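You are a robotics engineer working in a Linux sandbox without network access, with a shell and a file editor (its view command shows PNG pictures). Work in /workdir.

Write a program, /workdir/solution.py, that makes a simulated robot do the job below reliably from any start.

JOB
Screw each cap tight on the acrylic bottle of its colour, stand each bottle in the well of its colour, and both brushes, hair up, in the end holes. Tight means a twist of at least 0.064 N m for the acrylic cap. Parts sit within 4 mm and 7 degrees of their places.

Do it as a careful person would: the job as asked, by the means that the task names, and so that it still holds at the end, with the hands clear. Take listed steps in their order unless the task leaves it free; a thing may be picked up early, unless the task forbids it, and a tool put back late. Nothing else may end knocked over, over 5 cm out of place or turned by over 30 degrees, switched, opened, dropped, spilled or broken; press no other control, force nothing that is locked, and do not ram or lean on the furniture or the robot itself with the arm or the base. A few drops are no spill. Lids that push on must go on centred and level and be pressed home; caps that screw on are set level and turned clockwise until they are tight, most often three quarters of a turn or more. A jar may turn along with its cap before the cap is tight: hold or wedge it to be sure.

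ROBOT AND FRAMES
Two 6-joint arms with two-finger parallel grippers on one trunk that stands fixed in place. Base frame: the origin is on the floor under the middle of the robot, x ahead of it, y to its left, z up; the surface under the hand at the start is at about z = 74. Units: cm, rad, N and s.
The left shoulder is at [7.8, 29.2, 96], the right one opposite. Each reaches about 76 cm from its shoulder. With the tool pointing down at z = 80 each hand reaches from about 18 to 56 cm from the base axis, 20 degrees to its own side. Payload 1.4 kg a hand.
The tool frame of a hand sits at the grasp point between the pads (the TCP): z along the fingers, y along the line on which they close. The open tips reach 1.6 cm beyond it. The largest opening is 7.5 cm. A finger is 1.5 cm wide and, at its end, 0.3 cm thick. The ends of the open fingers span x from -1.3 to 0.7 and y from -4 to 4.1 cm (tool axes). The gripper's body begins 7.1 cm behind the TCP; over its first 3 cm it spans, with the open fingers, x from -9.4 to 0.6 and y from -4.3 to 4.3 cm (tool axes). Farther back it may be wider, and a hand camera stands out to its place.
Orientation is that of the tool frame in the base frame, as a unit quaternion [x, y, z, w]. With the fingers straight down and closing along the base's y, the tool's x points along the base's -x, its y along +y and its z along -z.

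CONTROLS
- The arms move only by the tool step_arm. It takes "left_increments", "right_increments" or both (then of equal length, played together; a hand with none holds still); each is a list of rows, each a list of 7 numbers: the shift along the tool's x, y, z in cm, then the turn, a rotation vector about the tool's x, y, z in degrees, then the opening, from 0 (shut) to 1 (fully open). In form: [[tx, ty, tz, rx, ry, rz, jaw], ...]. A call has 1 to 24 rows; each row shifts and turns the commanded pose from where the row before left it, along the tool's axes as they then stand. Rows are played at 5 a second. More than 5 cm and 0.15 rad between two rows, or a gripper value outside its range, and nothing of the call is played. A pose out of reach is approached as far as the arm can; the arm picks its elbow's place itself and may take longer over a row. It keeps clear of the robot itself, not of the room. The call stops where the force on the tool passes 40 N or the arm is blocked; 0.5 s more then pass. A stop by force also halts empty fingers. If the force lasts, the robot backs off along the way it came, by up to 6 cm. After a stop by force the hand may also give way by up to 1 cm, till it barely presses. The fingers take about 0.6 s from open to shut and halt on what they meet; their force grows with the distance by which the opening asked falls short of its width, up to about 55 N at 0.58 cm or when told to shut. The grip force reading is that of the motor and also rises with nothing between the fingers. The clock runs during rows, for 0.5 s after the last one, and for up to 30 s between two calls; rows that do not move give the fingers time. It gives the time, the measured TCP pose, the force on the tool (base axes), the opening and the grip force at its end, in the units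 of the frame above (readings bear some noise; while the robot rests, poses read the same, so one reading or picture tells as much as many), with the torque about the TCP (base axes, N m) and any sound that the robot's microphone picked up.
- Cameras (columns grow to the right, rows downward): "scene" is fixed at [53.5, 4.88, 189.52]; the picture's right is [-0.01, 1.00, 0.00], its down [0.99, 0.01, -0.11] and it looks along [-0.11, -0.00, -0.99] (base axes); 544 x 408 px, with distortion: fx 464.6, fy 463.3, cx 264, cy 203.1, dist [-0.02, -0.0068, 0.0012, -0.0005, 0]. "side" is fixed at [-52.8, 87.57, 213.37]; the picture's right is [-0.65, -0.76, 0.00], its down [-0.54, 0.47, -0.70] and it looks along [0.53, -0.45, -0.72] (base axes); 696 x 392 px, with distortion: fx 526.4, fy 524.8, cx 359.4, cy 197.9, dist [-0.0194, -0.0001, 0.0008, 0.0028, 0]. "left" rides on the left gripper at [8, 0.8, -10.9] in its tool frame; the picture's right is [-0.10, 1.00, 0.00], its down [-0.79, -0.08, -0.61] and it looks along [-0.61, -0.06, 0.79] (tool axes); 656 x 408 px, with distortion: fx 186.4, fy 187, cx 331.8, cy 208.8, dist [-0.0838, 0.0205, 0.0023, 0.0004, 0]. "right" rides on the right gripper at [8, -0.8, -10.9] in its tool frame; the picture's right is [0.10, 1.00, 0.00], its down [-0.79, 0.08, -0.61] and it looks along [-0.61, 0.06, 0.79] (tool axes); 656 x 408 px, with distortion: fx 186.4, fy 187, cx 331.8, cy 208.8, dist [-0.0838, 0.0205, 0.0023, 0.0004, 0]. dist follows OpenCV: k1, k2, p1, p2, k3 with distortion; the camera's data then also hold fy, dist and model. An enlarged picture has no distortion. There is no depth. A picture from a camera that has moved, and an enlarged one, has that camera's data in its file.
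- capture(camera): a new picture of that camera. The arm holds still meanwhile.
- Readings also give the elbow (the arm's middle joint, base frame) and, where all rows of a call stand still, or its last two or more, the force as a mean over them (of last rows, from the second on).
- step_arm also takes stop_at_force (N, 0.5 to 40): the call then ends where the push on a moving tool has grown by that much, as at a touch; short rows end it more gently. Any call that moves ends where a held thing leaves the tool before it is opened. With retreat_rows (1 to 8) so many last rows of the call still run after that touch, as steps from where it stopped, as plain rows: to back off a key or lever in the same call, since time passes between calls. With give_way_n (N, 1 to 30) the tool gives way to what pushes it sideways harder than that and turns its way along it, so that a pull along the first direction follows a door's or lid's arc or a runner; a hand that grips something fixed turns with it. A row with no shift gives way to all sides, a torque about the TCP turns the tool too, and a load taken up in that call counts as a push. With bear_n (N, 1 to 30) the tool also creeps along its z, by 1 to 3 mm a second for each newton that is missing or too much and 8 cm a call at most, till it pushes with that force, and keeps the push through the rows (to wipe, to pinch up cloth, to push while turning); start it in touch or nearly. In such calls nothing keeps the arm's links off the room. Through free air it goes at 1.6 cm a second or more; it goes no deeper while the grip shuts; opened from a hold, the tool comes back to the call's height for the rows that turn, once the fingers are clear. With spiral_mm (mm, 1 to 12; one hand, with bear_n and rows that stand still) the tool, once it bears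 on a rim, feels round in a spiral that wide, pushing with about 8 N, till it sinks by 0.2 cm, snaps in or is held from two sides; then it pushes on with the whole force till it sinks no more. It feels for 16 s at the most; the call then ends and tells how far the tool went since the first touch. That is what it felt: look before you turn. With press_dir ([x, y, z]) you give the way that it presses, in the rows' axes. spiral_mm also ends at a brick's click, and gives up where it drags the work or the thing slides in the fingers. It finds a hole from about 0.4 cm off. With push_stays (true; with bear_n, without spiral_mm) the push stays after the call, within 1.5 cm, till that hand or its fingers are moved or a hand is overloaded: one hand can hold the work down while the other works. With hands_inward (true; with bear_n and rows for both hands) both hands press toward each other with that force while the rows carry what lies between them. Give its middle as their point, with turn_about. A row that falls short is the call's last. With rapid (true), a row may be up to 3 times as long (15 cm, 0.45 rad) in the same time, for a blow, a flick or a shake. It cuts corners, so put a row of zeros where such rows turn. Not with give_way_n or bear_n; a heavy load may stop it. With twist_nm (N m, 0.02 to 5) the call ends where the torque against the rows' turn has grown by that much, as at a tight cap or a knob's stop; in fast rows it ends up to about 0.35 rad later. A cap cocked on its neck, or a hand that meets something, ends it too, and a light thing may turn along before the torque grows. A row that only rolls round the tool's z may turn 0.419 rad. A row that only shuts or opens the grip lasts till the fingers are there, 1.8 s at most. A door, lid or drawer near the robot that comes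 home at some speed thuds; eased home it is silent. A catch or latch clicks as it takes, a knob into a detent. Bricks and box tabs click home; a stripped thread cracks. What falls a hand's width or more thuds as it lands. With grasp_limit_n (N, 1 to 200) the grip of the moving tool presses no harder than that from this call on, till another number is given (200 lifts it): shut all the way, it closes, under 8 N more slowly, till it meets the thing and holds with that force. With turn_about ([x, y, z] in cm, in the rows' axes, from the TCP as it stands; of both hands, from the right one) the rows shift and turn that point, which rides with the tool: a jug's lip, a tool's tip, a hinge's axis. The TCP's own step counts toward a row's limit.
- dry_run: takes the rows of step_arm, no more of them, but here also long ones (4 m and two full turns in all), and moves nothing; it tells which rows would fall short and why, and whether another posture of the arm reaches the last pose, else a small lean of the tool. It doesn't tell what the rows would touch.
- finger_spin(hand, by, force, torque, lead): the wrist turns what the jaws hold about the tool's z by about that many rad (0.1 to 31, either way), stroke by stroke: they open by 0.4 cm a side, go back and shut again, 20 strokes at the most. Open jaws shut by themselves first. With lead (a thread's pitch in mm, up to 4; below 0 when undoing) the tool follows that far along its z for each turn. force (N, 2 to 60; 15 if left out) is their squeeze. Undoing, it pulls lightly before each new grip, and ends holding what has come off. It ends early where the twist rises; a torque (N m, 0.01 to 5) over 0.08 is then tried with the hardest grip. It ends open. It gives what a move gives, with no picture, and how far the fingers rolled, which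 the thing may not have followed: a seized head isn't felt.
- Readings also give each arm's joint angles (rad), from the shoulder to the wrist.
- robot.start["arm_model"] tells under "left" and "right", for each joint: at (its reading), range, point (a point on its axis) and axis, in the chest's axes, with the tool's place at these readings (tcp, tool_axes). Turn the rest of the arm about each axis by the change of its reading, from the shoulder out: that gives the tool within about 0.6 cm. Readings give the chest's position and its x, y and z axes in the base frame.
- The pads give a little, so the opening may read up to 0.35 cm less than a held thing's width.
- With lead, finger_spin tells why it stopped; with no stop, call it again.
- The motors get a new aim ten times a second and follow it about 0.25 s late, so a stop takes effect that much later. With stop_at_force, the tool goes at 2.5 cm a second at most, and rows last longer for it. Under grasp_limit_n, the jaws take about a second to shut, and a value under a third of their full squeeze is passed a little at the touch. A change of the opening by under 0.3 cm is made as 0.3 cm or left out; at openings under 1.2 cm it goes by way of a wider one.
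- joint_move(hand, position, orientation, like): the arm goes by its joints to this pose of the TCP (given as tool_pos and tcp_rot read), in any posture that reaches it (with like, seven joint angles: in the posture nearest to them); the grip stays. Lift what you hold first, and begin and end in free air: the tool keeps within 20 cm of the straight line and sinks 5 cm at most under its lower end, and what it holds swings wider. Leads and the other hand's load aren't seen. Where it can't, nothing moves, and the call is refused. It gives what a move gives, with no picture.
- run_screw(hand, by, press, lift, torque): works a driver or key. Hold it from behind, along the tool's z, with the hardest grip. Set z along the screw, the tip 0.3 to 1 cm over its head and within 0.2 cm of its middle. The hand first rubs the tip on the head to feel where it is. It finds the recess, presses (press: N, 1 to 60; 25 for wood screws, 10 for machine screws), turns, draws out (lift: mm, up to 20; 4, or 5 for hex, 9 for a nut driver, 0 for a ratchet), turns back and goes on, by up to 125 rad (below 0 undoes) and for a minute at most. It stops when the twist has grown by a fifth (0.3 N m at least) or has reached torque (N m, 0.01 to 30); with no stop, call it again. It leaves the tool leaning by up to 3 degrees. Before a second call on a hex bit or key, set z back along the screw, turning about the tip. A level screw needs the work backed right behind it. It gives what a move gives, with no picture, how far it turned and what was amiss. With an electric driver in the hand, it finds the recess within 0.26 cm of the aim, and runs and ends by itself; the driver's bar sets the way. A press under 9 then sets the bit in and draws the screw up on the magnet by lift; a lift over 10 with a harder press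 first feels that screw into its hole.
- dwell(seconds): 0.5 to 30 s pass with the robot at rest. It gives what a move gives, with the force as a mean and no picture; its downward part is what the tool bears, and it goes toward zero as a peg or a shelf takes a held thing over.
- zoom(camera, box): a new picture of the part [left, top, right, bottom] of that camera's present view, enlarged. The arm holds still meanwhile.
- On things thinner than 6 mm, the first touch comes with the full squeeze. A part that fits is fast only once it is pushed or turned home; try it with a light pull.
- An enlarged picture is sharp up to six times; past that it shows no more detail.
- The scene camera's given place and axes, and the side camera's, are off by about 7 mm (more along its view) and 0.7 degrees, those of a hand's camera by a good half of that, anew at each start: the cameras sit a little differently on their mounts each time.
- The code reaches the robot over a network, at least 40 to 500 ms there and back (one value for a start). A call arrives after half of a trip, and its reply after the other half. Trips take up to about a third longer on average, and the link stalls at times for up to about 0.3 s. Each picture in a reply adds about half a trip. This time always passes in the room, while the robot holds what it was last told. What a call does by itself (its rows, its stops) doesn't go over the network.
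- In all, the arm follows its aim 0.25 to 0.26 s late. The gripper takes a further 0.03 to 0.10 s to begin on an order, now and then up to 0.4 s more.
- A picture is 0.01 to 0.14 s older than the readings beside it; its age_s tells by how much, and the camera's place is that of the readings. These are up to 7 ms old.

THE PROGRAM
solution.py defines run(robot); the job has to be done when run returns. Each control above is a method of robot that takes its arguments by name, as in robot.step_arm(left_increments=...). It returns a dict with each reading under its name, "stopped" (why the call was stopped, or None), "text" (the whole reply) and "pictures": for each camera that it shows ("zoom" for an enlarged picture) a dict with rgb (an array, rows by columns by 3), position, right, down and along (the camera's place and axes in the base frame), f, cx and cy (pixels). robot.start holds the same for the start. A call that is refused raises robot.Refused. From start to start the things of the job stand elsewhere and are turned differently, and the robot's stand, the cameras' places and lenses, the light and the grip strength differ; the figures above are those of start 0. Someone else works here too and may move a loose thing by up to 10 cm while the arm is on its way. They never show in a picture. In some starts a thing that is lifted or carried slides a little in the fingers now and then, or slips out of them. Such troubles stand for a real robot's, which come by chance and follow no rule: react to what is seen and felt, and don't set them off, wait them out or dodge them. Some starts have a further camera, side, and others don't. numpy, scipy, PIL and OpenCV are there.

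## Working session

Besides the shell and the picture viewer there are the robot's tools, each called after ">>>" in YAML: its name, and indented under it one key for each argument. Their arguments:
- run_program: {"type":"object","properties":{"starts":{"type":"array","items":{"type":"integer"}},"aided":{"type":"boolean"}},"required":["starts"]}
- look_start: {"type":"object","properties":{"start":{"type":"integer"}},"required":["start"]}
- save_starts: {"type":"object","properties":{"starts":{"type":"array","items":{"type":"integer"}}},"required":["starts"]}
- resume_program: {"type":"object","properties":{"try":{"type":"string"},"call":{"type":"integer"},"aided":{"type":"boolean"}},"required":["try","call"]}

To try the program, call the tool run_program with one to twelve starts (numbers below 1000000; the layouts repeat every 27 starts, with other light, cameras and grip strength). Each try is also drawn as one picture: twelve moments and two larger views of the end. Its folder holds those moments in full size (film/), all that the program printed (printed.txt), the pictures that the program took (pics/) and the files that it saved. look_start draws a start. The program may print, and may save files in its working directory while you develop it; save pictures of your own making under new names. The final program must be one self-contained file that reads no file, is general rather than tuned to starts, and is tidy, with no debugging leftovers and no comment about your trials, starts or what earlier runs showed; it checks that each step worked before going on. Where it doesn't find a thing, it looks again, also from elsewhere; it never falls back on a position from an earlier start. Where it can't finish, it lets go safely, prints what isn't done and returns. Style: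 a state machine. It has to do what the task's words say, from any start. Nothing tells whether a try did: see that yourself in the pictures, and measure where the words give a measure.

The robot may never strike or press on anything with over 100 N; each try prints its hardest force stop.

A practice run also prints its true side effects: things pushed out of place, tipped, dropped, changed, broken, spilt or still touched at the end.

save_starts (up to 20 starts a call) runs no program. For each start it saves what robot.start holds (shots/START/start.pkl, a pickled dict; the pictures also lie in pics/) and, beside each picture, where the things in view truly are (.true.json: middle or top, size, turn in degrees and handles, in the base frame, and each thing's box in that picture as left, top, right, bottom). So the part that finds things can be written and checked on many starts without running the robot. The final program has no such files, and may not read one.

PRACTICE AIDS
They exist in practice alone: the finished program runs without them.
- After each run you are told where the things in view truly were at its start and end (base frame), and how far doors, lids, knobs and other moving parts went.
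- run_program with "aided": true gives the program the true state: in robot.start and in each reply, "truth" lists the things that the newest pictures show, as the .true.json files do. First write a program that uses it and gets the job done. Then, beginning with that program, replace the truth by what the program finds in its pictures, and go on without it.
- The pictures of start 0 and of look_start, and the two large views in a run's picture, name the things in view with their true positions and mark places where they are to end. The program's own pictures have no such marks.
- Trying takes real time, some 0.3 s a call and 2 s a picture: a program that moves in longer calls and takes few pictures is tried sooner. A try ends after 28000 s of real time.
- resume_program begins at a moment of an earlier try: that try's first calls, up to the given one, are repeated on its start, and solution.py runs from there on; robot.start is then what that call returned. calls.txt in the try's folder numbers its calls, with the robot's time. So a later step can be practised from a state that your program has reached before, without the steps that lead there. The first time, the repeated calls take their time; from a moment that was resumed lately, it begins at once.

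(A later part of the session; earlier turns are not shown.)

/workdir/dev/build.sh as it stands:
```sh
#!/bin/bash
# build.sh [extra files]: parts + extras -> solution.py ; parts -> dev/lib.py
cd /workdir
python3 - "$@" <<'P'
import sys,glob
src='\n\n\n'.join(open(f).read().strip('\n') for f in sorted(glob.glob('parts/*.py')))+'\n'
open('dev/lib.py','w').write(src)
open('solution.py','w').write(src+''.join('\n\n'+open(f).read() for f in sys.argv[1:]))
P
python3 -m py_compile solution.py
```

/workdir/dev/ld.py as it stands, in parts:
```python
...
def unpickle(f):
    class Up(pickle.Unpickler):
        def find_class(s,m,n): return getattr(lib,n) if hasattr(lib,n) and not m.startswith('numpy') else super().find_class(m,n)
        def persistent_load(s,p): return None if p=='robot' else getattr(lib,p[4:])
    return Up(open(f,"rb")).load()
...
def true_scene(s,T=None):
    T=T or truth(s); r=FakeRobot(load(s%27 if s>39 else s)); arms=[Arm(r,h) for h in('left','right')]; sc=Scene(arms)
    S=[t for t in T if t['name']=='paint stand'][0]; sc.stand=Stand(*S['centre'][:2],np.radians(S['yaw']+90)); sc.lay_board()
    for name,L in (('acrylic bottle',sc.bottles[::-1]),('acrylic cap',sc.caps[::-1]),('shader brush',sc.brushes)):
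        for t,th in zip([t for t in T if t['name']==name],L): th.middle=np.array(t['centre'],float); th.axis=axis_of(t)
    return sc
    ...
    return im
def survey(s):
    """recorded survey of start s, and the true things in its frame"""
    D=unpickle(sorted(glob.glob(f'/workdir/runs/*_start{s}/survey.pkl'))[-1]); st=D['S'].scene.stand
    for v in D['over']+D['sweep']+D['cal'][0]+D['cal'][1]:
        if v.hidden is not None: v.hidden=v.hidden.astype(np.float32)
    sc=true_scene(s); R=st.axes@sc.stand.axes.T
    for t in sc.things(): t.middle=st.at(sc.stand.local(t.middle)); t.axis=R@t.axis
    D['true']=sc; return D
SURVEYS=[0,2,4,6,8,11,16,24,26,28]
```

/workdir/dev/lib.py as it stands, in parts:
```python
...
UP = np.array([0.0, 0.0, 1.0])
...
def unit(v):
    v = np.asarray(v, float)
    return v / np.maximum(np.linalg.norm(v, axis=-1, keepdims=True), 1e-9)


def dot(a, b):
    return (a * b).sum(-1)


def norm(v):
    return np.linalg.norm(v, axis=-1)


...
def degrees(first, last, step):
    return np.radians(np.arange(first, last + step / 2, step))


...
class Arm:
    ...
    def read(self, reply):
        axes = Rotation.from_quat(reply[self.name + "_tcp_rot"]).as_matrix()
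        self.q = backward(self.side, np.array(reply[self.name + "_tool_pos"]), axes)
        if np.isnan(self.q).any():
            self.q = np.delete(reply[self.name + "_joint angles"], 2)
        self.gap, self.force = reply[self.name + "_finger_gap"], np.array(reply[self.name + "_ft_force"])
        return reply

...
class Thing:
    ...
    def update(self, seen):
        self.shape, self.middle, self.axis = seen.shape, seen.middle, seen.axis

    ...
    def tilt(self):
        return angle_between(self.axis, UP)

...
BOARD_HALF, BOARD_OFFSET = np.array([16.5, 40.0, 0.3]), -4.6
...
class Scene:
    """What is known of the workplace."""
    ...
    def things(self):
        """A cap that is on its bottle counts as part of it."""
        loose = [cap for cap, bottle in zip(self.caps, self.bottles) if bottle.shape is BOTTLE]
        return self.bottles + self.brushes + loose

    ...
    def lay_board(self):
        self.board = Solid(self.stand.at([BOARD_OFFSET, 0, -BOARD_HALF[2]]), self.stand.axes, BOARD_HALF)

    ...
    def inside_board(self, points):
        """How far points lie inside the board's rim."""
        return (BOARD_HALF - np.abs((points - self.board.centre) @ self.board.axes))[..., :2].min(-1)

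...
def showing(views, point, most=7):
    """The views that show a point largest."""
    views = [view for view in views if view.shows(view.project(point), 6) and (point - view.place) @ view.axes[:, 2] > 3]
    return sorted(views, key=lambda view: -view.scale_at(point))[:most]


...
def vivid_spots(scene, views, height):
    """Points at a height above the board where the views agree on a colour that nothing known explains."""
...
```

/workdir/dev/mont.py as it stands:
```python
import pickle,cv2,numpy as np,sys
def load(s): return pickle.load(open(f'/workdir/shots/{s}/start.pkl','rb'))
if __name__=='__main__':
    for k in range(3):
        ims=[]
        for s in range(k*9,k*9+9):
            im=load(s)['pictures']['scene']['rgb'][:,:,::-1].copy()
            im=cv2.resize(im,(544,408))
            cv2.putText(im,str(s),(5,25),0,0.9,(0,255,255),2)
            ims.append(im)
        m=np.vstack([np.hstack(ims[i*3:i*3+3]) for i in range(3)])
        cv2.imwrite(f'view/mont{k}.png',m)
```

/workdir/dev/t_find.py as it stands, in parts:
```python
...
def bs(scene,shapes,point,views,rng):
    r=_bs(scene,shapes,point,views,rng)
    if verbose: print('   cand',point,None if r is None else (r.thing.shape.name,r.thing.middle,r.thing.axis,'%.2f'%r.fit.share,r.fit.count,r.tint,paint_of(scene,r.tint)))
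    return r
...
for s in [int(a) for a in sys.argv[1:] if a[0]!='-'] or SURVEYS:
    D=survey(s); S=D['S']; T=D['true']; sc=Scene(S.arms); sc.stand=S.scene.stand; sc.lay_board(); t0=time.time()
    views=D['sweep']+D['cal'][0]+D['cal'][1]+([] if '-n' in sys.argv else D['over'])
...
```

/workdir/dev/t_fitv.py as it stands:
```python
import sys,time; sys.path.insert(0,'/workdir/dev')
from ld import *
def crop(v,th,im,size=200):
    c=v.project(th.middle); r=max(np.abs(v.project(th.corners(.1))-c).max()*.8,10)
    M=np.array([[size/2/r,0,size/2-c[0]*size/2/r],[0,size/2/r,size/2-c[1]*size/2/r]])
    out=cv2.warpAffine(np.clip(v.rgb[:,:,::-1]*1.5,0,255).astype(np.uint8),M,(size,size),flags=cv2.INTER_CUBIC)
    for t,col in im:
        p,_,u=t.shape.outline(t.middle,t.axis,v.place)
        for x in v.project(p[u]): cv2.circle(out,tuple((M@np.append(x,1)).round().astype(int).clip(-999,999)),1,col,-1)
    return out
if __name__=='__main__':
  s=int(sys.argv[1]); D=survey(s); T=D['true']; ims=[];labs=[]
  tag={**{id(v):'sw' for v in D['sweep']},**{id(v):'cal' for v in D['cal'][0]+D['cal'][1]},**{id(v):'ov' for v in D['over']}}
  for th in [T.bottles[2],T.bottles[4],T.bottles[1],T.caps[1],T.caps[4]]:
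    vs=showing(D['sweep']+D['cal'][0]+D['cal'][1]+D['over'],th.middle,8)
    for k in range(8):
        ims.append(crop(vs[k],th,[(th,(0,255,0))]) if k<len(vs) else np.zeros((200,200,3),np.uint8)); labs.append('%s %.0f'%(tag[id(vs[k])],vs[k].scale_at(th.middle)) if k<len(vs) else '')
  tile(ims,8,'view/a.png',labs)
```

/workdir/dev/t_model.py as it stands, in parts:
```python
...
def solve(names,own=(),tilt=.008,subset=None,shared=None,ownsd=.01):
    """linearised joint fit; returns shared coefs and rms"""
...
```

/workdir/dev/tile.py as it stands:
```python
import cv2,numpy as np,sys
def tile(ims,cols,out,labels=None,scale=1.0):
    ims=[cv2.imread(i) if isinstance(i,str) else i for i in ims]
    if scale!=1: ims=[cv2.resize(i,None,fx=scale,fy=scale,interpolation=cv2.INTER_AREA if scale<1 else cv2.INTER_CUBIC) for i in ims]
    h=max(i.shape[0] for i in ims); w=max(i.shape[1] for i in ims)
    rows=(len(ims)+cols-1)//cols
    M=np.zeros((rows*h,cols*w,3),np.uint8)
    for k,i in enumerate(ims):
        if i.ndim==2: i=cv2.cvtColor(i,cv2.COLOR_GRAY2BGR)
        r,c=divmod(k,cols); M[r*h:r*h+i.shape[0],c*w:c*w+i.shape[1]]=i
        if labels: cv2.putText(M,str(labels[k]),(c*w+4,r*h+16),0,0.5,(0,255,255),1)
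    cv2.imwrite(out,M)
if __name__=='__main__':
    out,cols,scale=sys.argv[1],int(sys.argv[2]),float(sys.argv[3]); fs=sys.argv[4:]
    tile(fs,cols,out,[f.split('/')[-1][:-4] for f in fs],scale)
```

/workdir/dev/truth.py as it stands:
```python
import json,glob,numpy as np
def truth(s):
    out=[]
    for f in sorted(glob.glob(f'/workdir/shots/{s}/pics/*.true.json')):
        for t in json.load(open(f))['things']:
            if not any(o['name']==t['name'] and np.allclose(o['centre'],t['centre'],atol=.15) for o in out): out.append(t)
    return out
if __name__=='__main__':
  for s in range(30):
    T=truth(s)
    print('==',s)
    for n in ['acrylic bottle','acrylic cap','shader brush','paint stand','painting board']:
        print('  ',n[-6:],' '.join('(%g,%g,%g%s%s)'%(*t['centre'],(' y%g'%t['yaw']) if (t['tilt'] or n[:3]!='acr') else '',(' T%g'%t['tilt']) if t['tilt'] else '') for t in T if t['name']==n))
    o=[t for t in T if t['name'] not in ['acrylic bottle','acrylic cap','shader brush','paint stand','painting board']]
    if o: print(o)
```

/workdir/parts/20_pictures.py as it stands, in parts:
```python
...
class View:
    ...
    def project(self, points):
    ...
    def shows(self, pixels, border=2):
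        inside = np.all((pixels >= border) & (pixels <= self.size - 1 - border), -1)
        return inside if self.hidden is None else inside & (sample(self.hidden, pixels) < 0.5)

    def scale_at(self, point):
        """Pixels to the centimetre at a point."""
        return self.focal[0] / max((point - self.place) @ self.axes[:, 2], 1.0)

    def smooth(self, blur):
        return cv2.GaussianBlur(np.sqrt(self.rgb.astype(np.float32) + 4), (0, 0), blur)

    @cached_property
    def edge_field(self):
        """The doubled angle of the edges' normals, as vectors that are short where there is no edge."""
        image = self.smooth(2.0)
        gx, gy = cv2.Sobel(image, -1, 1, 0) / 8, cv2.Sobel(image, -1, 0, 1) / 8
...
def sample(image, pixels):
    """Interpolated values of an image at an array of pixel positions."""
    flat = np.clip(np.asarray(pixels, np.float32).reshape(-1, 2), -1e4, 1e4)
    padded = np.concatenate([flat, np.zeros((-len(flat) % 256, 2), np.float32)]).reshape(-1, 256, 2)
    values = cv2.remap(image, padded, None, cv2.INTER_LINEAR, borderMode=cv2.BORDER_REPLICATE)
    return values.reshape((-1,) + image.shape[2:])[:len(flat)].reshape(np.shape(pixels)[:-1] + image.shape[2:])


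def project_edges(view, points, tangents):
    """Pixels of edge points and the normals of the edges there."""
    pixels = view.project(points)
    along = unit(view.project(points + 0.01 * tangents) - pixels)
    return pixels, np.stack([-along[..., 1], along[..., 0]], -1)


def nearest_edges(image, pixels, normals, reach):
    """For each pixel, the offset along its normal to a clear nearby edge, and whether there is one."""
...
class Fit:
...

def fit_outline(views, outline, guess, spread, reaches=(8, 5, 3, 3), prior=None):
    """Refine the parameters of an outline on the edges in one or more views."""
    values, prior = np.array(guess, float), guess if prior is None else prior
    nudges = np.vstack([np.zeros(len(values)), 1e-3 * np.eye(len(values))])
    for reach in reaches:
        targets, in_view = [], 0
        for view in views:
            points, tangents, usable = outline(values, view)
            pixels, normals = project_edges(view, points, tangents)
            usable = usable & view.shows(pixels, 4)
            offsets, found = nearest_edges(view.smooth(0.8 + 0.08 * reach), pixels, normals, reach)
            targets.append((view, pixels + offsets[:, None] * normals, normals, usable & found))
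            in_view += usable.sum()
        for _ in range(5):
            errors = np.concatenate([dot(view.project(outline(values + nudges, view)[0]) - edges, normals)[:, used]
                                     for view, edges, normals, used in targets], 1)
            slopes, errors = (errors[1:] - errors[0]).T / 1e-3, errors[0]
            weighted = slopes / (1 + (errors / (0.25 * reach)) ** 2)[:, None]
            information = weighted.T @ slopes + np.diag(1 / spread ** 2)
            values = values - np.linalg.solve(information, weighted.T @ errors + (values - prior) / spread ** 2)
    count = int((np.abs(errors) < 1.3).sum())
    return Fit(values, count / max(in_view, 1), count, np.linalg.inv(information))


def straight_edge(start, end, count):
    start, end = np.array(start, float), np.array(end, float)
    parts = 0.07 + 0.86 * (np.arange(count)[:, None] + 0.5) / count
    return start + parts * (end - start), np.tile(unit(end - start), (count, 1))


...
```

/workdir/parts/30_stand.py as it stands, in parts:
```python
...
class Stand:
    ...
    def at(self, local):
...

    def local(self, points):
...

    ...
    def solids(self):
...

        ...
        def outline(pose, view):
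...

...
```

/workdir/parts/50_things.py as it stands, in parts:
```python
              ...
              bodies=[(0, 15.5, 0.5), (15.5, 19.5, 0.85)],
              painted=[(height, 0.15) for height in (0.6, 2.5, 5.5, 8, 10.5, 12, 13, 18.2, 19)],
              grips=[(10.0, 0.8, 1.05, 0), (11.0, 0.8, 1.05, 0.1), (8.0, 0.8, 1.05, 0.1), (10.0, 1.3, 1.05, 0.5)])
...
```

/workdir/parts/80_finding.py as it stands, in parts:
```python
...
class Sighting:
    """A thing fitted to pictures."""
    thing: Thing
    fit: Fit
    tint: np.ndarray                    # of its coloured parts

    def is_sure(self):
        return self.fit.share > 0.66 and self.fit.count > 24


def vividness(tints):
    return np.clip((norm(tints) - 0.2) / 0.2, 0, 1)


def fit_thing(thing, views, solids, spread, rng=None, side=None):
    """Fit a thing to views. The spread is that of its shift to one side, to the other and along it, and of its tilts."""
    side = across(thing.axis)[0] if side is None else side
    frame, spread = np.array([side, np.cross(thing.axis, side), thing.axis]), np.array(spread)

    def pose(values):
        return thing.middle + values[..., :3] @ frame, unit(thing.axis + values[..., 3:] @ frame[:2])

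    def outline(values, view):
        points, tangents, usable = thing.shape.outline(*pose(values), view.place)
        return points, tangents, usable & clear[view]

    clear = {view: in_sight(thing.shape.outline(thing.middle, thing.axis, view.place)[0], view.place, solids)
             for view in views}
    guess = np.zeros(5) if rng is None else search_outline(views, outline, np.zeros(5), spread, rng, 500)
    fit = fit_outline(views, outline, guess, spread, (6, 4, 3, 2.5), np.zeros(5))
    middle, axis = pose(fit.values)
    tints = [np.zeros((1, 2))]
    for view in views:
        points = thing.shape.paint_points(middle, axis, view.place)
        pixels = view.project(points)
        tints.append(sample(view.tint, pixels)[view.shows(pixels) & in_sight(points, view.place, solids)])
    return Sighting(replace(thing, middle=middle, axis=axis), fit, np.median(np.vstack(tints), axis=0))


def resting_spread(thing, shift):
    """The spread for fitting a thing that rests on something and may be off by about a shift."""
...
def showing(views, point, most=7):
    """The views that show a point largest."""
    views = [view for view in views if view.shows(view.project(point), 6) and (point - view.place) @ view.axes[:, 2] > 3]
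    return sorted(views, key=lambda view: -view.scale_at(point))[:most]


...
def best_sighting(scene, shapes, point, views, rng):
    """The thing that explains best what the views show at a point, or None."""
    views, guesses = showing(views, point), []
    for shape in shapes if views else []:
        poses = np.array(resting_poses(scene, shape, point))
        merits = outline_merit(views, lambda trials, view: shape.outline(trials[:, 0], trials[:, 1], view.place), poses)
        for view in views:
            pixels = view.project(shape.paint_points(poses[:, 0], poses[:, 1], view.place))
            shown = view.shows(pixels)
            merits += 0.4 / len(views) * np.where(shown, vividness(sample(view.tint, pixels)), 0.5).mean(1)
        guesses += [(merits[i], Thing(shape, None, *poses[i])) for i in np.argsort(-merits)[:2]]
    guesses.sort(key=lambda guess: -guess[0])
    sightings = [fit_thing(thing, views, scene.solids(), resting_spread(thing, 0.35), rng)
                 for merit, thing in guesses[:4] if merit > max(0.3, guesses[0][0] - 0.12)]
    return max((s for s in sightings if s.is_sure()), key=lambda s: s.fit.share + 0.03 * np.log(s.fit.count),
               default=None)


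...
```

View /workdir/start0/pics/000_scene.png

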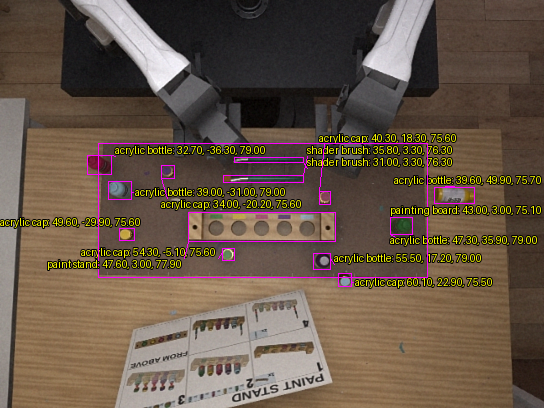

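```bash
cd /workdir && python3 - <<'P'
import re
s=open('dev/ld.py').read()
a=s.index('def survey(s):'); b=s.index('SURVEYS=')
s=s[:a]+'''def survey(s):
    """recorded survey of start s, and the true things in its frame"""
    D=unpickle(f'/workdir/dev/survey{s}.pkl'); st=D['stand']
    for v in D['over']+D['sweep']+D['cal'][0]+D['cal'][1]:
        if v.hidden is not None: v.hidden=v.hidden.astype(np.float32)
    sc=true_scene(s); R=st.axes@sc.stand.axes.T
    for c in sc.caps:
        if c.tilt()>0.05:
            l=(c.middle-sc.board.centre)@sc.board.axes
            out=sc.board.axes@([np.sign(l[0]),0,0] if BOARD_HALF[0]-abs(l[0])<BOARD_HALF[1]-abs(l[1]) else [0,np.sign(l[1]),0])
            t=c.tilt(); c.axis=np.cos(t)*UP+np.sin(t)*out
    for t in sc.things(): t.middle=st.at(sc.stand.local(t.middle)); t.axis=R@t.axis
    sc.stand=st; sc.lay_board()
    D['true']=sc; return D
'''+s[b:]
open('dev/ld.py','w').write(s)
s=open('dev/t_find.py').read().replace("sc.stand=S.scene.stand","sc.stand=D['stand']")
open('dev/t_find.py','w').write(s)
P
dev/build.sh; python3 dev/t_fitv.py 0; (python3 dev/t_find.py 0 2 4 6 8 > /tmp/a.txt & python3 dev/t_find.py 11 16 24 26 28 > /tmp/b.txt; wait); cat /tmp/a.txt /tmp/b.txt
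```

```text
0 0.17/0 0.29/0 0.11/0 0.05/0 0.26/0 0.08/0 0.13/0 0.08/0 0.08/0 MISS(cap4) 0.08/178 0.08/0 t16 [-176.  -91.   23.   71.  130.]
2 0.04/0 0.11/0 0.06/0 0.18/1 0.02/0 0.07/1 0.07/0 0.10/0 0.13/1 0.07/0 0.05/1 0.08/0 t15 [-175.  -92.   23.   74.  130.]
4 0.04/0 0.10/0 0.06/0 0.03/0 0.17/0 0.09/0 0.14/1 0.13/1 0.11/0 0.07/1 0.06/1 0.08/0 t14 [-174.  -92.   24.   72.  129.]
6 0.02/0 0.12/1 0.11/1 0.22/1 0.05/0 0.19/0 0.18/0 0.06/1 0.12/0 15.11/89 0.10/1 0.09/0 t17 [-175.  -92.   24.   71.  130.]
8 0.09/0 0.16/0 0.20/2 0.07/0 0.05/0 0.11/1 0.08/0 0.08/0 0.13/1 0.10/0 0.05/1 0.08/0 t13 [-174.  -91.   22.   70.  130.]
11 0.03/0 0.10/0 0.12/0 0.10/0 0.19/0 0.20/1 0.08/0 0.21/16 0.14/0 0.07/0 0.07/0 0.08/0 t14 [-175.  -91.   24.   72.  129.]
16 0.03/0 0.09/0 0.05/0 0.02/0 0.10/0 0.07/0 0.14/0 0.10/1 0.14/1 0.08/0 0.07/0 0.05/178 t15 [-174.  -92.   23.   71.  130.]
24 0.05/0 0.13/0 0.12/0 0.19/0 0.20/0 0.07/0 0.13/0 0.09/0 0.11/0 0.10/0 0.09/178 0.09/1 t10 [-176.  -92.   27.   75.  129.]
26 0.10/0 0.10/0 0.27/1 0.04/0 0.12/0 0.17/0 0.26/1 0.08/0 0.14/0 0.11/1 0.14/178 0.07/1 t13 [-174.  -91.   23.   72.  129.]
28 0.05/0 0.22/0 0.03/0 0.04/0 0.05/0 0.15/0 0.08/0 0.04/2 0.05/6 0.07/0 0.07/177 0.05/179 t13 [-175.  -92.   23.   72.  130.]
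```

View /workdir/view/a.png

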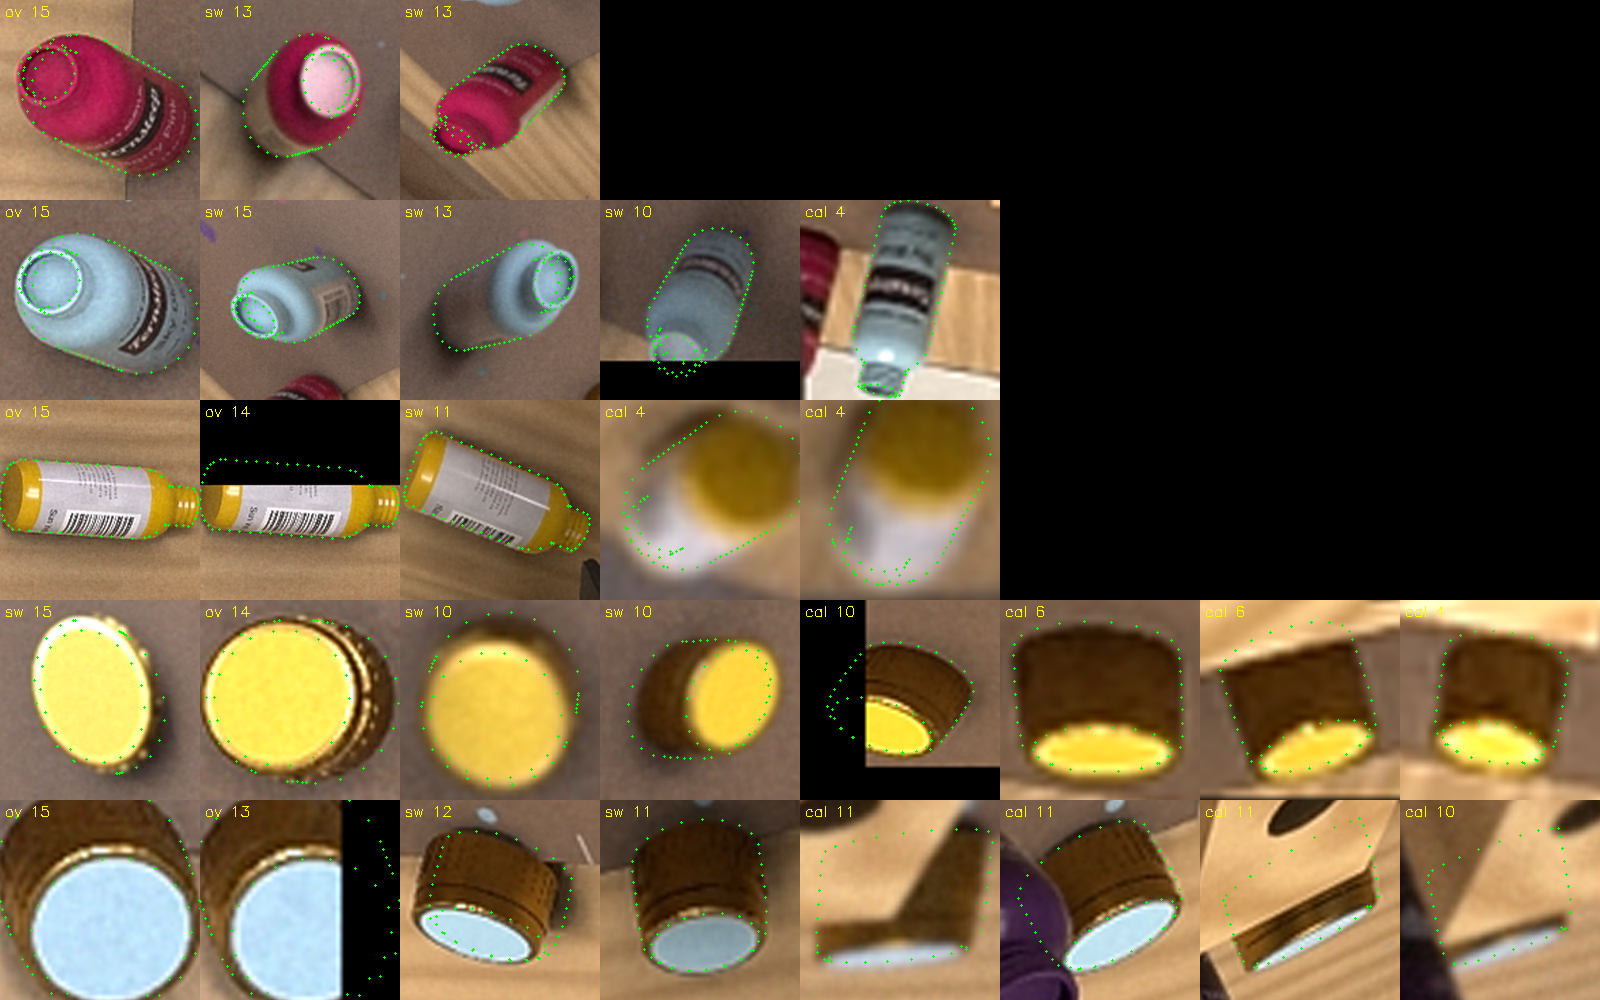

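```bash
cd /workdir && cat > dev/t_b.py <<'P'
import sys; sys.path.insert(0,'/workdir/dev')
from ld import *
ims=[];labs=[]
for s in (0,16,28):
    D=survey(s); T=D['true']; b=T.brushes[0]
    vs=showing(D['sweep']+D['cal'][0]+D['cal'][1]+D['over'],b.middle,4)
    for v in vs:
        e=v.project(b.at(np.array([-2,21.5]))); d=(e[1]-e[0]); L=norm(d); d/=L; n=np.array([-d[1],d[0]])
        k=780/L; M=np.array([[*(k*d),10-k*d@e[0]],[*(k*n),80-k*n@e[0]]])
        out=cv2.warpAffine(np.clip(v.rgb[:,:,::-1]*1.3,0,255).astype(np.uint8),M,(800,160),flags=cv2.INTER_CUBIC)
        p,_,u=b.shape.outline(b.middle,b.axis,v.place)
        for x in v.project(p[u]): cv2.circle(out,tuple((M@np.append(x,1)).round().astype(int).clip(-999,999)),1,(0,255,0),-1)
        ims.append(out); labs.append('%d %.0f'%(s,v.scale_at(b.middle)))
        t=sample(v.tint,v.project(b.at(np.arange(.5,19.5,1.)))); print(s,norm(t).round(1),np.degrees(np.arctan2(t[:,1],t[:,0])).round())
tile(ims,2,'view/a.png',labs)
P
python3 dev/t_b.py
```

```text
0 [1.1 1.2 1.1 1.  0.9 0.8 0.7 0.6 0.6 0.5 0.5 0.5 0.5 0.5 0.3 0.2 0.1 0.1 0.1] [151. 151. 151. 150. 149. 148. 147. 145. 144. 144. 143. 142. 143. 143. 128. 127. 133. 135. 132.]
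0 [1.1 1.1 1.  0.9 0.8 0.7 0.7 0.6 0.6 0.6 0.6 0.6 0.6 0.4 0.3 0.3 0.3 0.3 0.2] [150. 150. 150. 150. 148. 147. 145. 146. 144. 144. 145. 144. 145. 137. 132. 132. 132. 132. 133.]
0 [1.  0.9 0.9 0.8 0.8 0.7 0.7 0.7 0.6 0.6 0.6 0.6 0.6 0.4 0.3 0.2 0.2 0.  0.7] [150. 149. 149. 149. 148. 147. 144. 145. 144. 144. 144. 143. 144. 138. 130. 128. 125. 165. -66.]
0 [1.1 1.1 1.  1.  1.  1.  0.9 0.9 0.9 0.9 0.9 1.1 0.4 0.2 0.1 0.  0.  0.  0. ] [150. 149. 149. 148. 148. 149. 148. 147. 148. 148. 148. 150. 154. -60. -49. 133. 139. 123. 115.]
16 [1.2 1.2 1.2 1.1 1.  0.9 0.8 0.7 0.7 0.6 0.6 0.5 0.5 0.4 0.3 0.3 0.2 0.  0.7] [150. 151. 150. 150. 150. 149. 148. 147. 146. 145. 144. 143. 142. 134. 129. 128. 129. 125. -66.]
16 [0.1 0.1 0.  0.  0.1 0.1 1.  0.6 0.6 0.6 0.7 0.7 0.8 0.7 0.3 0.2 0.2 0.2 0.7] [117. 120. 118. 119. 119. 117. 149. 142. 143. 143. 144. 145. 146. 145. 126. 128. 127. 129. -66.]
16 [1.1 1.2 1.2 1.1 1.  0.9 0.8 0.7 0.7 0.7 0.6 0.6 0.6 0.5 0.4 0.3 0.2 0.1 0.7] [149. 149. 149. 148. 148. 147. 146. 145. 144. 143. 142. 142. 141. 135. 130. 128. 126. 116. -66.]
16 [1.  1.1 1.1 1.  0.9 0.8 0.8 0.8 0.7 0.7 0.7 0.7 0.7 0.6 0.3 0.2 0.2 0.2 0.2] [150. 150. 150. 149. 149. 148. 148. 147. 146. 146. 146. 145. 146. 146. 128. 128. 127. 126. 125.]
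28 [1.1 1.2 1.2 1.1 1.  0.9 0.8 0.8 0.7 0.6 0.6 0.5 0.5 0.4 0.3 0.2 0.2 0.2 0.3] [151. 150. 150. 150. 149. 149. 148. 146. 146. 145. 145. 142. 142. 138. 128. 128. 127. 128. 129.]
28 [0.2 1.1 1.  1.1 1.1 1.1 1.1 1.1 1.1 1.2 1.1 1.1 1.1 1.2 0.3 0.3 0.3 0.1 0.7] [ 38. 148. 147. 147. 148. 147. 147. 147. 148. 148. 147. 149. 147. 147. 125. 125. 127. 129. -69.]
28 [1.  1.1 1.1 1.1 1.  0.9 0.9 0.9 0.9 0.9 0.9 0.9 0.8 0.7 0.3 0.3 0.2 0.2 0.9] [149. 149. 149. 149. 149. 148. 148. 147. 147. 149. 148. 147. 147. 147. 128. 127. 130. 132. -69.]
28 [1.1 1.2 1.1 0.9 0.8 0.7 0.7 0.6 0.6 0.7 0.7 0.7 0.8 0.8 0.3 0.2 0.2 0.2 0.7] [148. 148. 147. 145. 144. 144. 142. 141. 141. 142. 143. 143. 144. 144. 126. 127. 123. 123. -67.]
```

View /workdir/view/a.png

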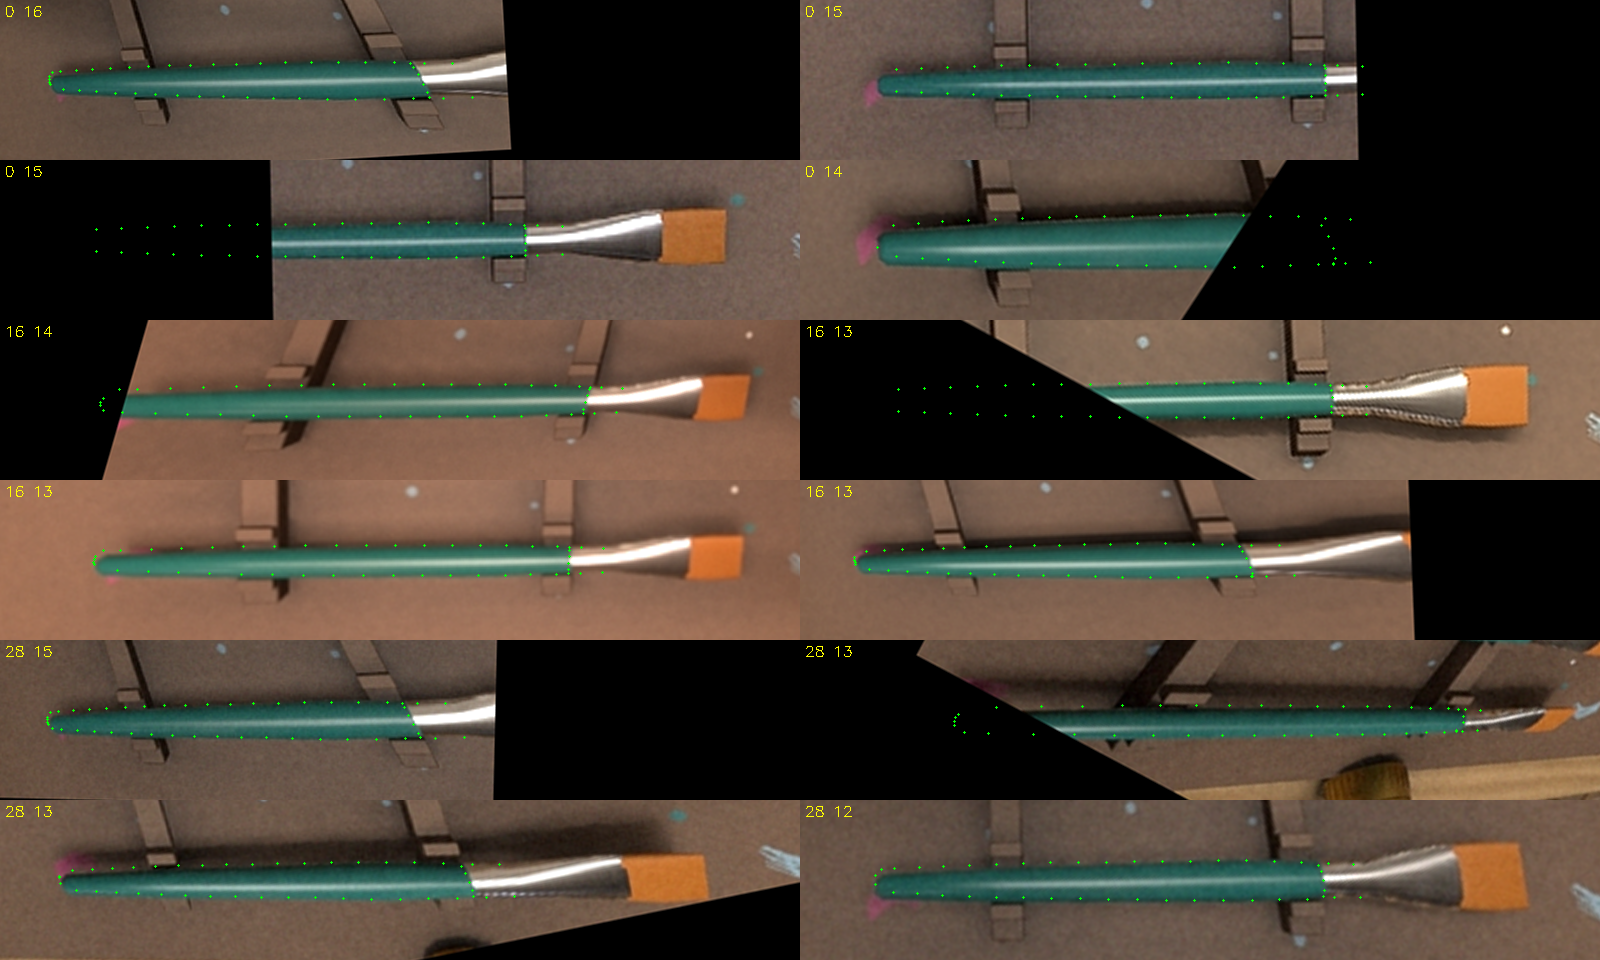

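```bash
cd /workdir && python3 - <<'P'
s=open('parts/20_pictures.py').read()
a=s.index('def fit_outline('); b=s.index('def straight_edge')
s=s[:a]+'''def fit_outline(views, outline, guess, spread, reaches=(8, 5, 3, 3), prior=None, slack=None):
    """Refine the parameters of an outline on the edges in views, each of which may be off by a slack in pixels."""
    size, shifts = len(guess), np.zeros(2 * len(views))
    values, prior = np.append(guess, shifts), np.append(guess if prior is None else prior, shifts)
    spread = np.append(spread, shifts + 1e-3 if slack is None else np.repeat(slack, 2))
    nudges = np.vstack([np.zeros(len(values)), 1e-3 * np.eye(len(values))])

    def drawn(values, number):
        pixels = views[number].project(outline(values[:size] + nudges[:size + 1, :size], views[number])[0])
        moved = (values + nudges)[:, None, size + 2 * number:size + 2 * number + 2]
        return np.concatenate([pixels, np.repeat(pixels[:1], len(shifts), 0)]) + moved

    for reach in reaches:
        targets, in_view = [], 0
        for number, view in enumerate(views):
            points, tangents, usable = outline(values[:size], view)
            pixels, normals = drawn(values, number)[0], project_edges(view, points, tangents)[1]
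            usable = usable & view.shows(pixels, 4)
            offsets, found = nearest_edges(view.smooth(0.8 + 0.08 * reach), pixels, normals, reach)
            targets.append((pixels + offsets[:, None] * normals, normals, usable & found))
            in_view += usable.sum()
        for _ in range(4):
            errors = np.concatenate([dot(drawn(values, number) - edges, normals)[:, used]
                                     for number, (edges, normals, used) in enumerate(targets)], 1)
            slopes, errors = (errors[1:] - errors[0]).T / 1e-3, errors[0]
            weighted = slopes / (1 + (errors / (0.25 * reach)) ** 2)[:, None]
            information = weighted.T @ slopes + np.diag(1 / spread ** 2)
            values = values - np.linalg.solve(information, weighted.T @ errors + (values - prior) / spread ** 2)
    count = int((np.abs(errors) < 1.3).sum())
    return Fit(values[:size], count / max(in_view, 1), count, np.linalg.inv(information)[:size, :size])


'''+s[b:]
s=s.replace('''    def smooth(self, blur):
        return cv2.GaussianBlur(np.sqrt(self.rgb.astype(np.float32) + 4), (0, 0), blur)
''','''    def smooth(self, blur):
        return cv2.GaussianBlur(np.sqrt(self.rgb.astype(np.float32) + 4), (0, 0), blur)

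    @cached_property
    def grey_levels(self):
        return self.smooth(1.1)
''').replace("view.smooth(0.8 + 0.08 * reach)","view.softened").replace("def grey_levels","def softened")
open('parts/20_pictures.py','w').write(s)

s=open('parts/50_things.py').read()
s=s.replace("(0.6, 2.5, 5.5, 8, 10.5, 12, 13, 18.2, 19)","(0.6, 2, 3.5, 5, 8, 10.5, 12, 13)")
open('parts/50_things.py','w').write(s)

s=open('parts/80_finding.py').read()
s=s.replace('''    tint: np.ndarray                    # of its coloured parts

    def is_sure(self):
        return self.fit.share > 0.66 and self.fit.count > 24
''','''    tint: np.ndarray                    # of its coloured parts
    painted: float                      # the share of these parts that has this tint

    def is_sure(self):
        return self.fit.share > 0.66 and self.fit.count > 24

    def merit(self):
        return self.fit.share + 0.4 * self.painted + 0.03 * np.log(self.fit.count + 1)
''')
s=s.replace("def fit_thing(thing, views, solids, spread, rng=None, side=None):","def fit_thing(thing, views, solids, spread, rng=None, side=None, slack=0.001):")
s=s.replace('''    fit = fit_outline(views, outline, guess, spread, (6, 4, 3, 2.5), np.zeros(5))
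''','''    fit = fit_outline(views, outline, guess, spread, (6, 4, 3, 2.5), np.zeros(5),
                      [slack * view.scale_at(thing.middle) for view in views])
''')
s=s.replace('''    return Sighting(replace(thing, middle=middle, axis=axis), fit, np.median(np.vstack(tints), axis=0))
''','''    tints = np.vstack(tints)
    tint = np.median(tints, axis=0)
    return Sighting(replace(thing, middle=middle, axis=axis), fit, tint,
                    np.mean(vividness(tints) * (unit(tints) @ unit(tint) > 0.9)))
''')
s=s.replace("resting_spread(thing, 0.35), rng)\n","resting_spread(thing, 0.35), rng, slack=0.12)\n")
s=s.replace('''key=lambda s: s.fit.share + 0.03 * np.log(s.fit.count),
               default=None)''','''key=Sighting.merit, default=None)''')
s=s.replace('''    return sorted(views, key=lambda view: -view.scale_at(point))[:most]''','''    views = sorted(views, key=lambda view: -view.scale_at(point))[:most]
    return [view for view in views if view.scale_at(point) > 0.45 * views[0].scale_at(point)]''')
open('parts/80_finding.py','w').write(s)
s=open('dev/t_find.py').read().replace("r.fit.count,r.tint","r.fit.count,'%.2f'%r.painted,r.tint")
open('dev/t_find.py','w').write(s)
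P
dev/build.sh; (python3 dev/t_find.py -v 0 > /tmp/c.txt; python3 dev/t_find.py 2 4 6 8 > /tmp/a.txt & python3 dev/t_find.py 11 16 24 26 28 > /tmp/b.txt; wait); cat /tmp/c.txt /tmp/a.txt /tmp/b.txt
```

```text
   cand [46.27 36.83 81.8 ] ('bottle', array([46.27, 37.06, 79.06]), array([-0., -0.,  1.]), '0.81', 311, '0.91', array([-0.71, -0.07]), 0)
   cand [ 38.66 -29.53  81.8 ] ('bottle', array([ 38.63, -29.77,  79.11]), array([0., 0., 1.]), '0.81', 251, '0.95', array([-0.32,  0.42]), 4)
   cand [54.51 18.59 81.8 ] ('bottle', array([54.78, 18.53, 79.  ]), array([-0.01, -0.  ,  1.  ]), '0.72', 341, '0.81', array([0.25, 0.44]), 3)
   cand [ 32.41 -35.28  81.8 ] ('bottle', array([ 32.36, -35.16,  78.99]), array([0.  , 0.01, 1.  ]), '0.77', 194, '0.95', array([1.06, 0.22]), 2)
   cand [39.26 51.18 81.8 ] None
   cand [53.77 -3.92 76.4 ] ('cap', array([53.67, -3.8 , 75.65]), array([0.01, 0.01, 1.  ]), '0.85', 263, '0.98', array([-0.65, -0.04]), 0)
   cand [ 49.16 -28.55  76.4 ] ('cap', array([ 49.17, -28.65,  75.68]), array([-0.01, -0.  ,  1.  ]), '0.75', 164, '0.97', array([-0.03, -0.75]), 1)
   cand [39.5  19.68 76.4 ] ('cap', array([39.54, 19.46, 75.64]), array([ 0.  , -0.01,  1.  ]), '0.89', 276, '0.98', array([0.46, 0.24]), 2)
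   cand [35.18 -4.36 76.4 ] None
   cand [30.38 -4.39 76.4 ] None
   cand [ 33.49 -19.37  76.4 ] ('cap', array([ 33.43, -19.11,  75.59]), array([-0.01, -0.01,  1.  ]), '0.89', 179, '0.96', array([0.16, 0.65]), 3)
   cand [39.   46.97 76.4 ] ('bottle', array([38.61, 51.08, 75.8 ]), array([ 0.05,  1.  , -0.  ]), '0.92', 141, '0.94', array([ 0.05, -1.1 ]), 1)
   cand [30.32  3.41 76.4 ] ('brush', array([30.28,  4.37, 76.29]), array([ 0.01, -1.  ,  0.01]), '0.95', 262, '0.99', array([-0.69,  0.45]), 4)
   cand [58.06 24.31 76.4 ] None
   cand [35.12  2.84 76.4 ] ('brush', array([35.1 ,  4.4 , 76.25]), array([ 0.01, -1.  ,  0.01]), '0.92', 214, '0.99', array([-0.84,  0.53]), 4)
   cand [68.91 58.3  76.4 ] None
   cand [68.34 54.69 76.4 ] None
0 0.13/0 0.11/0 0.06/0 0.08/0 0.14/0 0.05/0 0.08/0 0.06/0 0.07/0 MISS(cap4) 0.05/1 0.06/0 t14 [-176.  -91.   23.   71.  130.]
2 0.04/0 0.09/0 0.08/0 0.11/0 0.06/0 0.07/0 0.06/0 0.05/1 0.08/1 0.06/1 0.04/0 0.09/0 t15 [-175.  -92.   23.   74.  130.]
4 0.04/0 0.05/1 0.04/0 0.06/0 0.05/0 0.11/0 0.07/0 0.08/1 0.08/0 0.05/1 0.07/1 0.08/1 t14 [-174.  -92.   24.   72.  129.]
6 0.02/0 0.14/1 0.09/1 0.28/1 0.06/0 0.15/1 0.09/0 0.05/0 0.09/0 MISS(cap4) 0.10/0 0.06/0 t19 [-175.  -92.   24.   71.  130.]
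8 0.05/0 0.09/0 0.20/2 0.11/0 0.06/0 0.09/1 0.06/0 0.03/0 0.12/1 0.08/0 5.90/175 0.06/0 t13 [-174.  -91.   22.   70.  130.]
11 0.03/0 0.06/0 0.07/0 0.05/0 0.13/0 0.09/0 0.06/0 0.11/1 0.06/0 0.09/0 0.05/0 0.06/0 t12 [-175.  -91.   24.   72.  129.]
16 0.06/0 0.06/0 0.06/0 0.04/0 0.06/0 0.06/0 0.08/0 0.08/1 0.10/1 0.07/0 0.05/0 0.04/178 t13 [-174.  -92.   23.   71.  130.]
24 0.05/0 0.10/0 0.09/0 0.10/0 0.11/0 0.05/0 0.08/0 0.09/0 0.09/0 0.09/0 0.06/1 0.08/0 t12 [-176.  -92.   27.   75.  129.]
26 0.08/0 0.01/0 0.25/0 0.03/0 0.13/0 0.13/0 0.23/1 0.09/0 0.09/0 0.10/2 0.09/177 0.07/1 t12 [-174.  -91.   23.   72.  129.]
28 0.07/1 0.22/0 0.06/0 0.04/0 0.05/0 0.04/0 0.02/0 0.05/2 0.05/6 0.05/0 0.07/0 4.17/1 t12 [-175.  -92.   23.   72.  130.]
```

```bash
cd /workdir && cat > dev/t_b.py <<'P'
import sys; sys.path.insert(0,'/workdir/dev')
from ld import *
from t_fitv import crop
ims=[];labs=[]
for s in (0,6):
    D=survey(s); T=D['true']; th=T.caps[4]; print(th.middle,th.axis,T.inside_board(th.middle))
    views=D['sweep']+D['cal'][0]+D['cal'][1]+D['over']
    vs=showing(views,th.middle,8)
    r=fit_thing(th,vs,T.solids([th]),resting_spread(th,.35),np.random.default_rng(0),slack=.12); print(r)
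    for k in range(8):
        ims.append(crop(vs[k],th,[(th,(0,255,0)),(r.thing,(0,0,255))]) if k<len(vs) else np.zeros((200,200,3),np.uint8)); labs.append('%.0f'%(vs[k].scale_at(th.middle)) if k<len(vs) else '')
        if k<len(vs): print(sample(vs[k].tint,vs[k].project(th.at(2.12))))
    sc=Scene(D['S'].arms); sc.stand=D['stand']; sc.lay_board()
    for a,b in zip(sc.things(),T.things()):
        if b is not th: a.update(b)
    print(vivid_spots(sc,views,1.8))
tile(ims,8,'view/a.png',labs)
P
python3 dev/t_b.py
```

```text
[59.26 24.22 75.5 ] [0.37 0.   0.93] -0.5999999999999908
Sighting(thing=Thing(shape=<lib.Shape object at 0x7efd3cd4b8c0>, paint=4, middle=array([59.27, 24.12, 75.61]), axis=array([0.36, 0.  , 0.93]), capping=False), fit=Fit(values=array([-0.1 ,  0.04,  0.1 , -0.  ,  0.01]), share=np.float64(0.9075342465753424), count=265, covariance=array([[ 0., -0., -0., -0.,  0.],
       [-0.,  0.,  0.,  0., -0.],
       [-0.,  0.,  0.,  0., -0.],
       [-0.,  0.,  0.,  0., -0.],
       [ 0., -0., -0., -0.,  0.]])), tint=array([-0.35,  0.39]), painted=np.float64(0.8601163801981231))
[-0.36  0.39]
[-0.35  0.38]
[-0.38  0.55]
[-0.37  0.43]
[-0.24  0.29]
[-0.38  0.45]
[-0.24  0.27]
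[-0.19  0.24]
[[58.06 24.31 76.4 ]
 [68.91 58.3  76.4 ]
 [68.34 54.69 76.4 ]]
[19.31 39.21 75.6 ] [0. 0. 1.] 4.100000000000001
Sighting(thing=Thing(shape=<lib.Shape object at 0x7efd3cd4b8c0>, paint=4, middle=array([19.53, 39.18, 75.56]), axis=array([ 0.  , -0.01,  1.  ]), capping=False), fit=Fit(values=array([-0.03, -0.21, -0.04, -0.01, -0.  ]), share=np.float64(0.5545722713864307), count=188, covariance=array([[ 0., -0., -0., -0., -0.],
       [-0.,  0., -0.,  0., -0.],
       [-0., -0.,  0., -0.,  0.],
       [-0.,  0., -0.,  0., -0.],
       [-0., -0.,  0., -0.,  0.]])), tint=array([-0.28,  0.39]), painted=np.float64(0.8516214366113464))
[-0.35  0.42]
[-0.36  0.52]
[-0.38  0.56]
[-0.18  0.37]
[-0.17  0.24]
[-0.19  0.39]
[-0.38  0.47]
[[ 19.71  39.21  76.4 ]
 [  9.2   41.56  76.4 ]
 [  4.73  34.94  76.4 ]
 [ 10.46  30.16  76.4 ]
 [ 10.45  32.26  76.4 ]
 [ 13.01  59.58  76.4 ]
 [  4.71  40.64  76.4 ]
 [ 16.29  64.99  76.4 ]
 [  9.58  25.96  76.4 ]
 [ 18.45  52.4   76.4 ]
 [ 11.72 -43.93  76.4 ]
 [ 14.91 -22.01  76.4 ]
 [  6.82 -24.45  76.4 ]
 [ 15.87 -34.61  76.4 ]
 [  8.41  19.95  76.4 ]
 [  5.04 -28.96  76.4 ]
 [ 14.52  -3.72  76.4 ]
 [ 14.88 -16.01  76.4 ]
 [ 15.89 -38.51  76.4 ]
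 [ 14.86 -12.41  76.4 ]
 [ 12.49  44.87  76.4 ]
 [  5.1  -40.66  76.4 ]
 [  6.89 -38.55  76.4 ]
 [ 14.02  37.68  76.4 ]
 [ 13.48 -36.42  76.4 ]
 [ 13.4   40.98  76.4 ]
 [ 31.13  36.57  76.4 ]
 [  7.05  -9.15  76.4 ]
 [  4.98 -16.66  76.4 ]
 [  5.71  19.64  76.4 ]]
```

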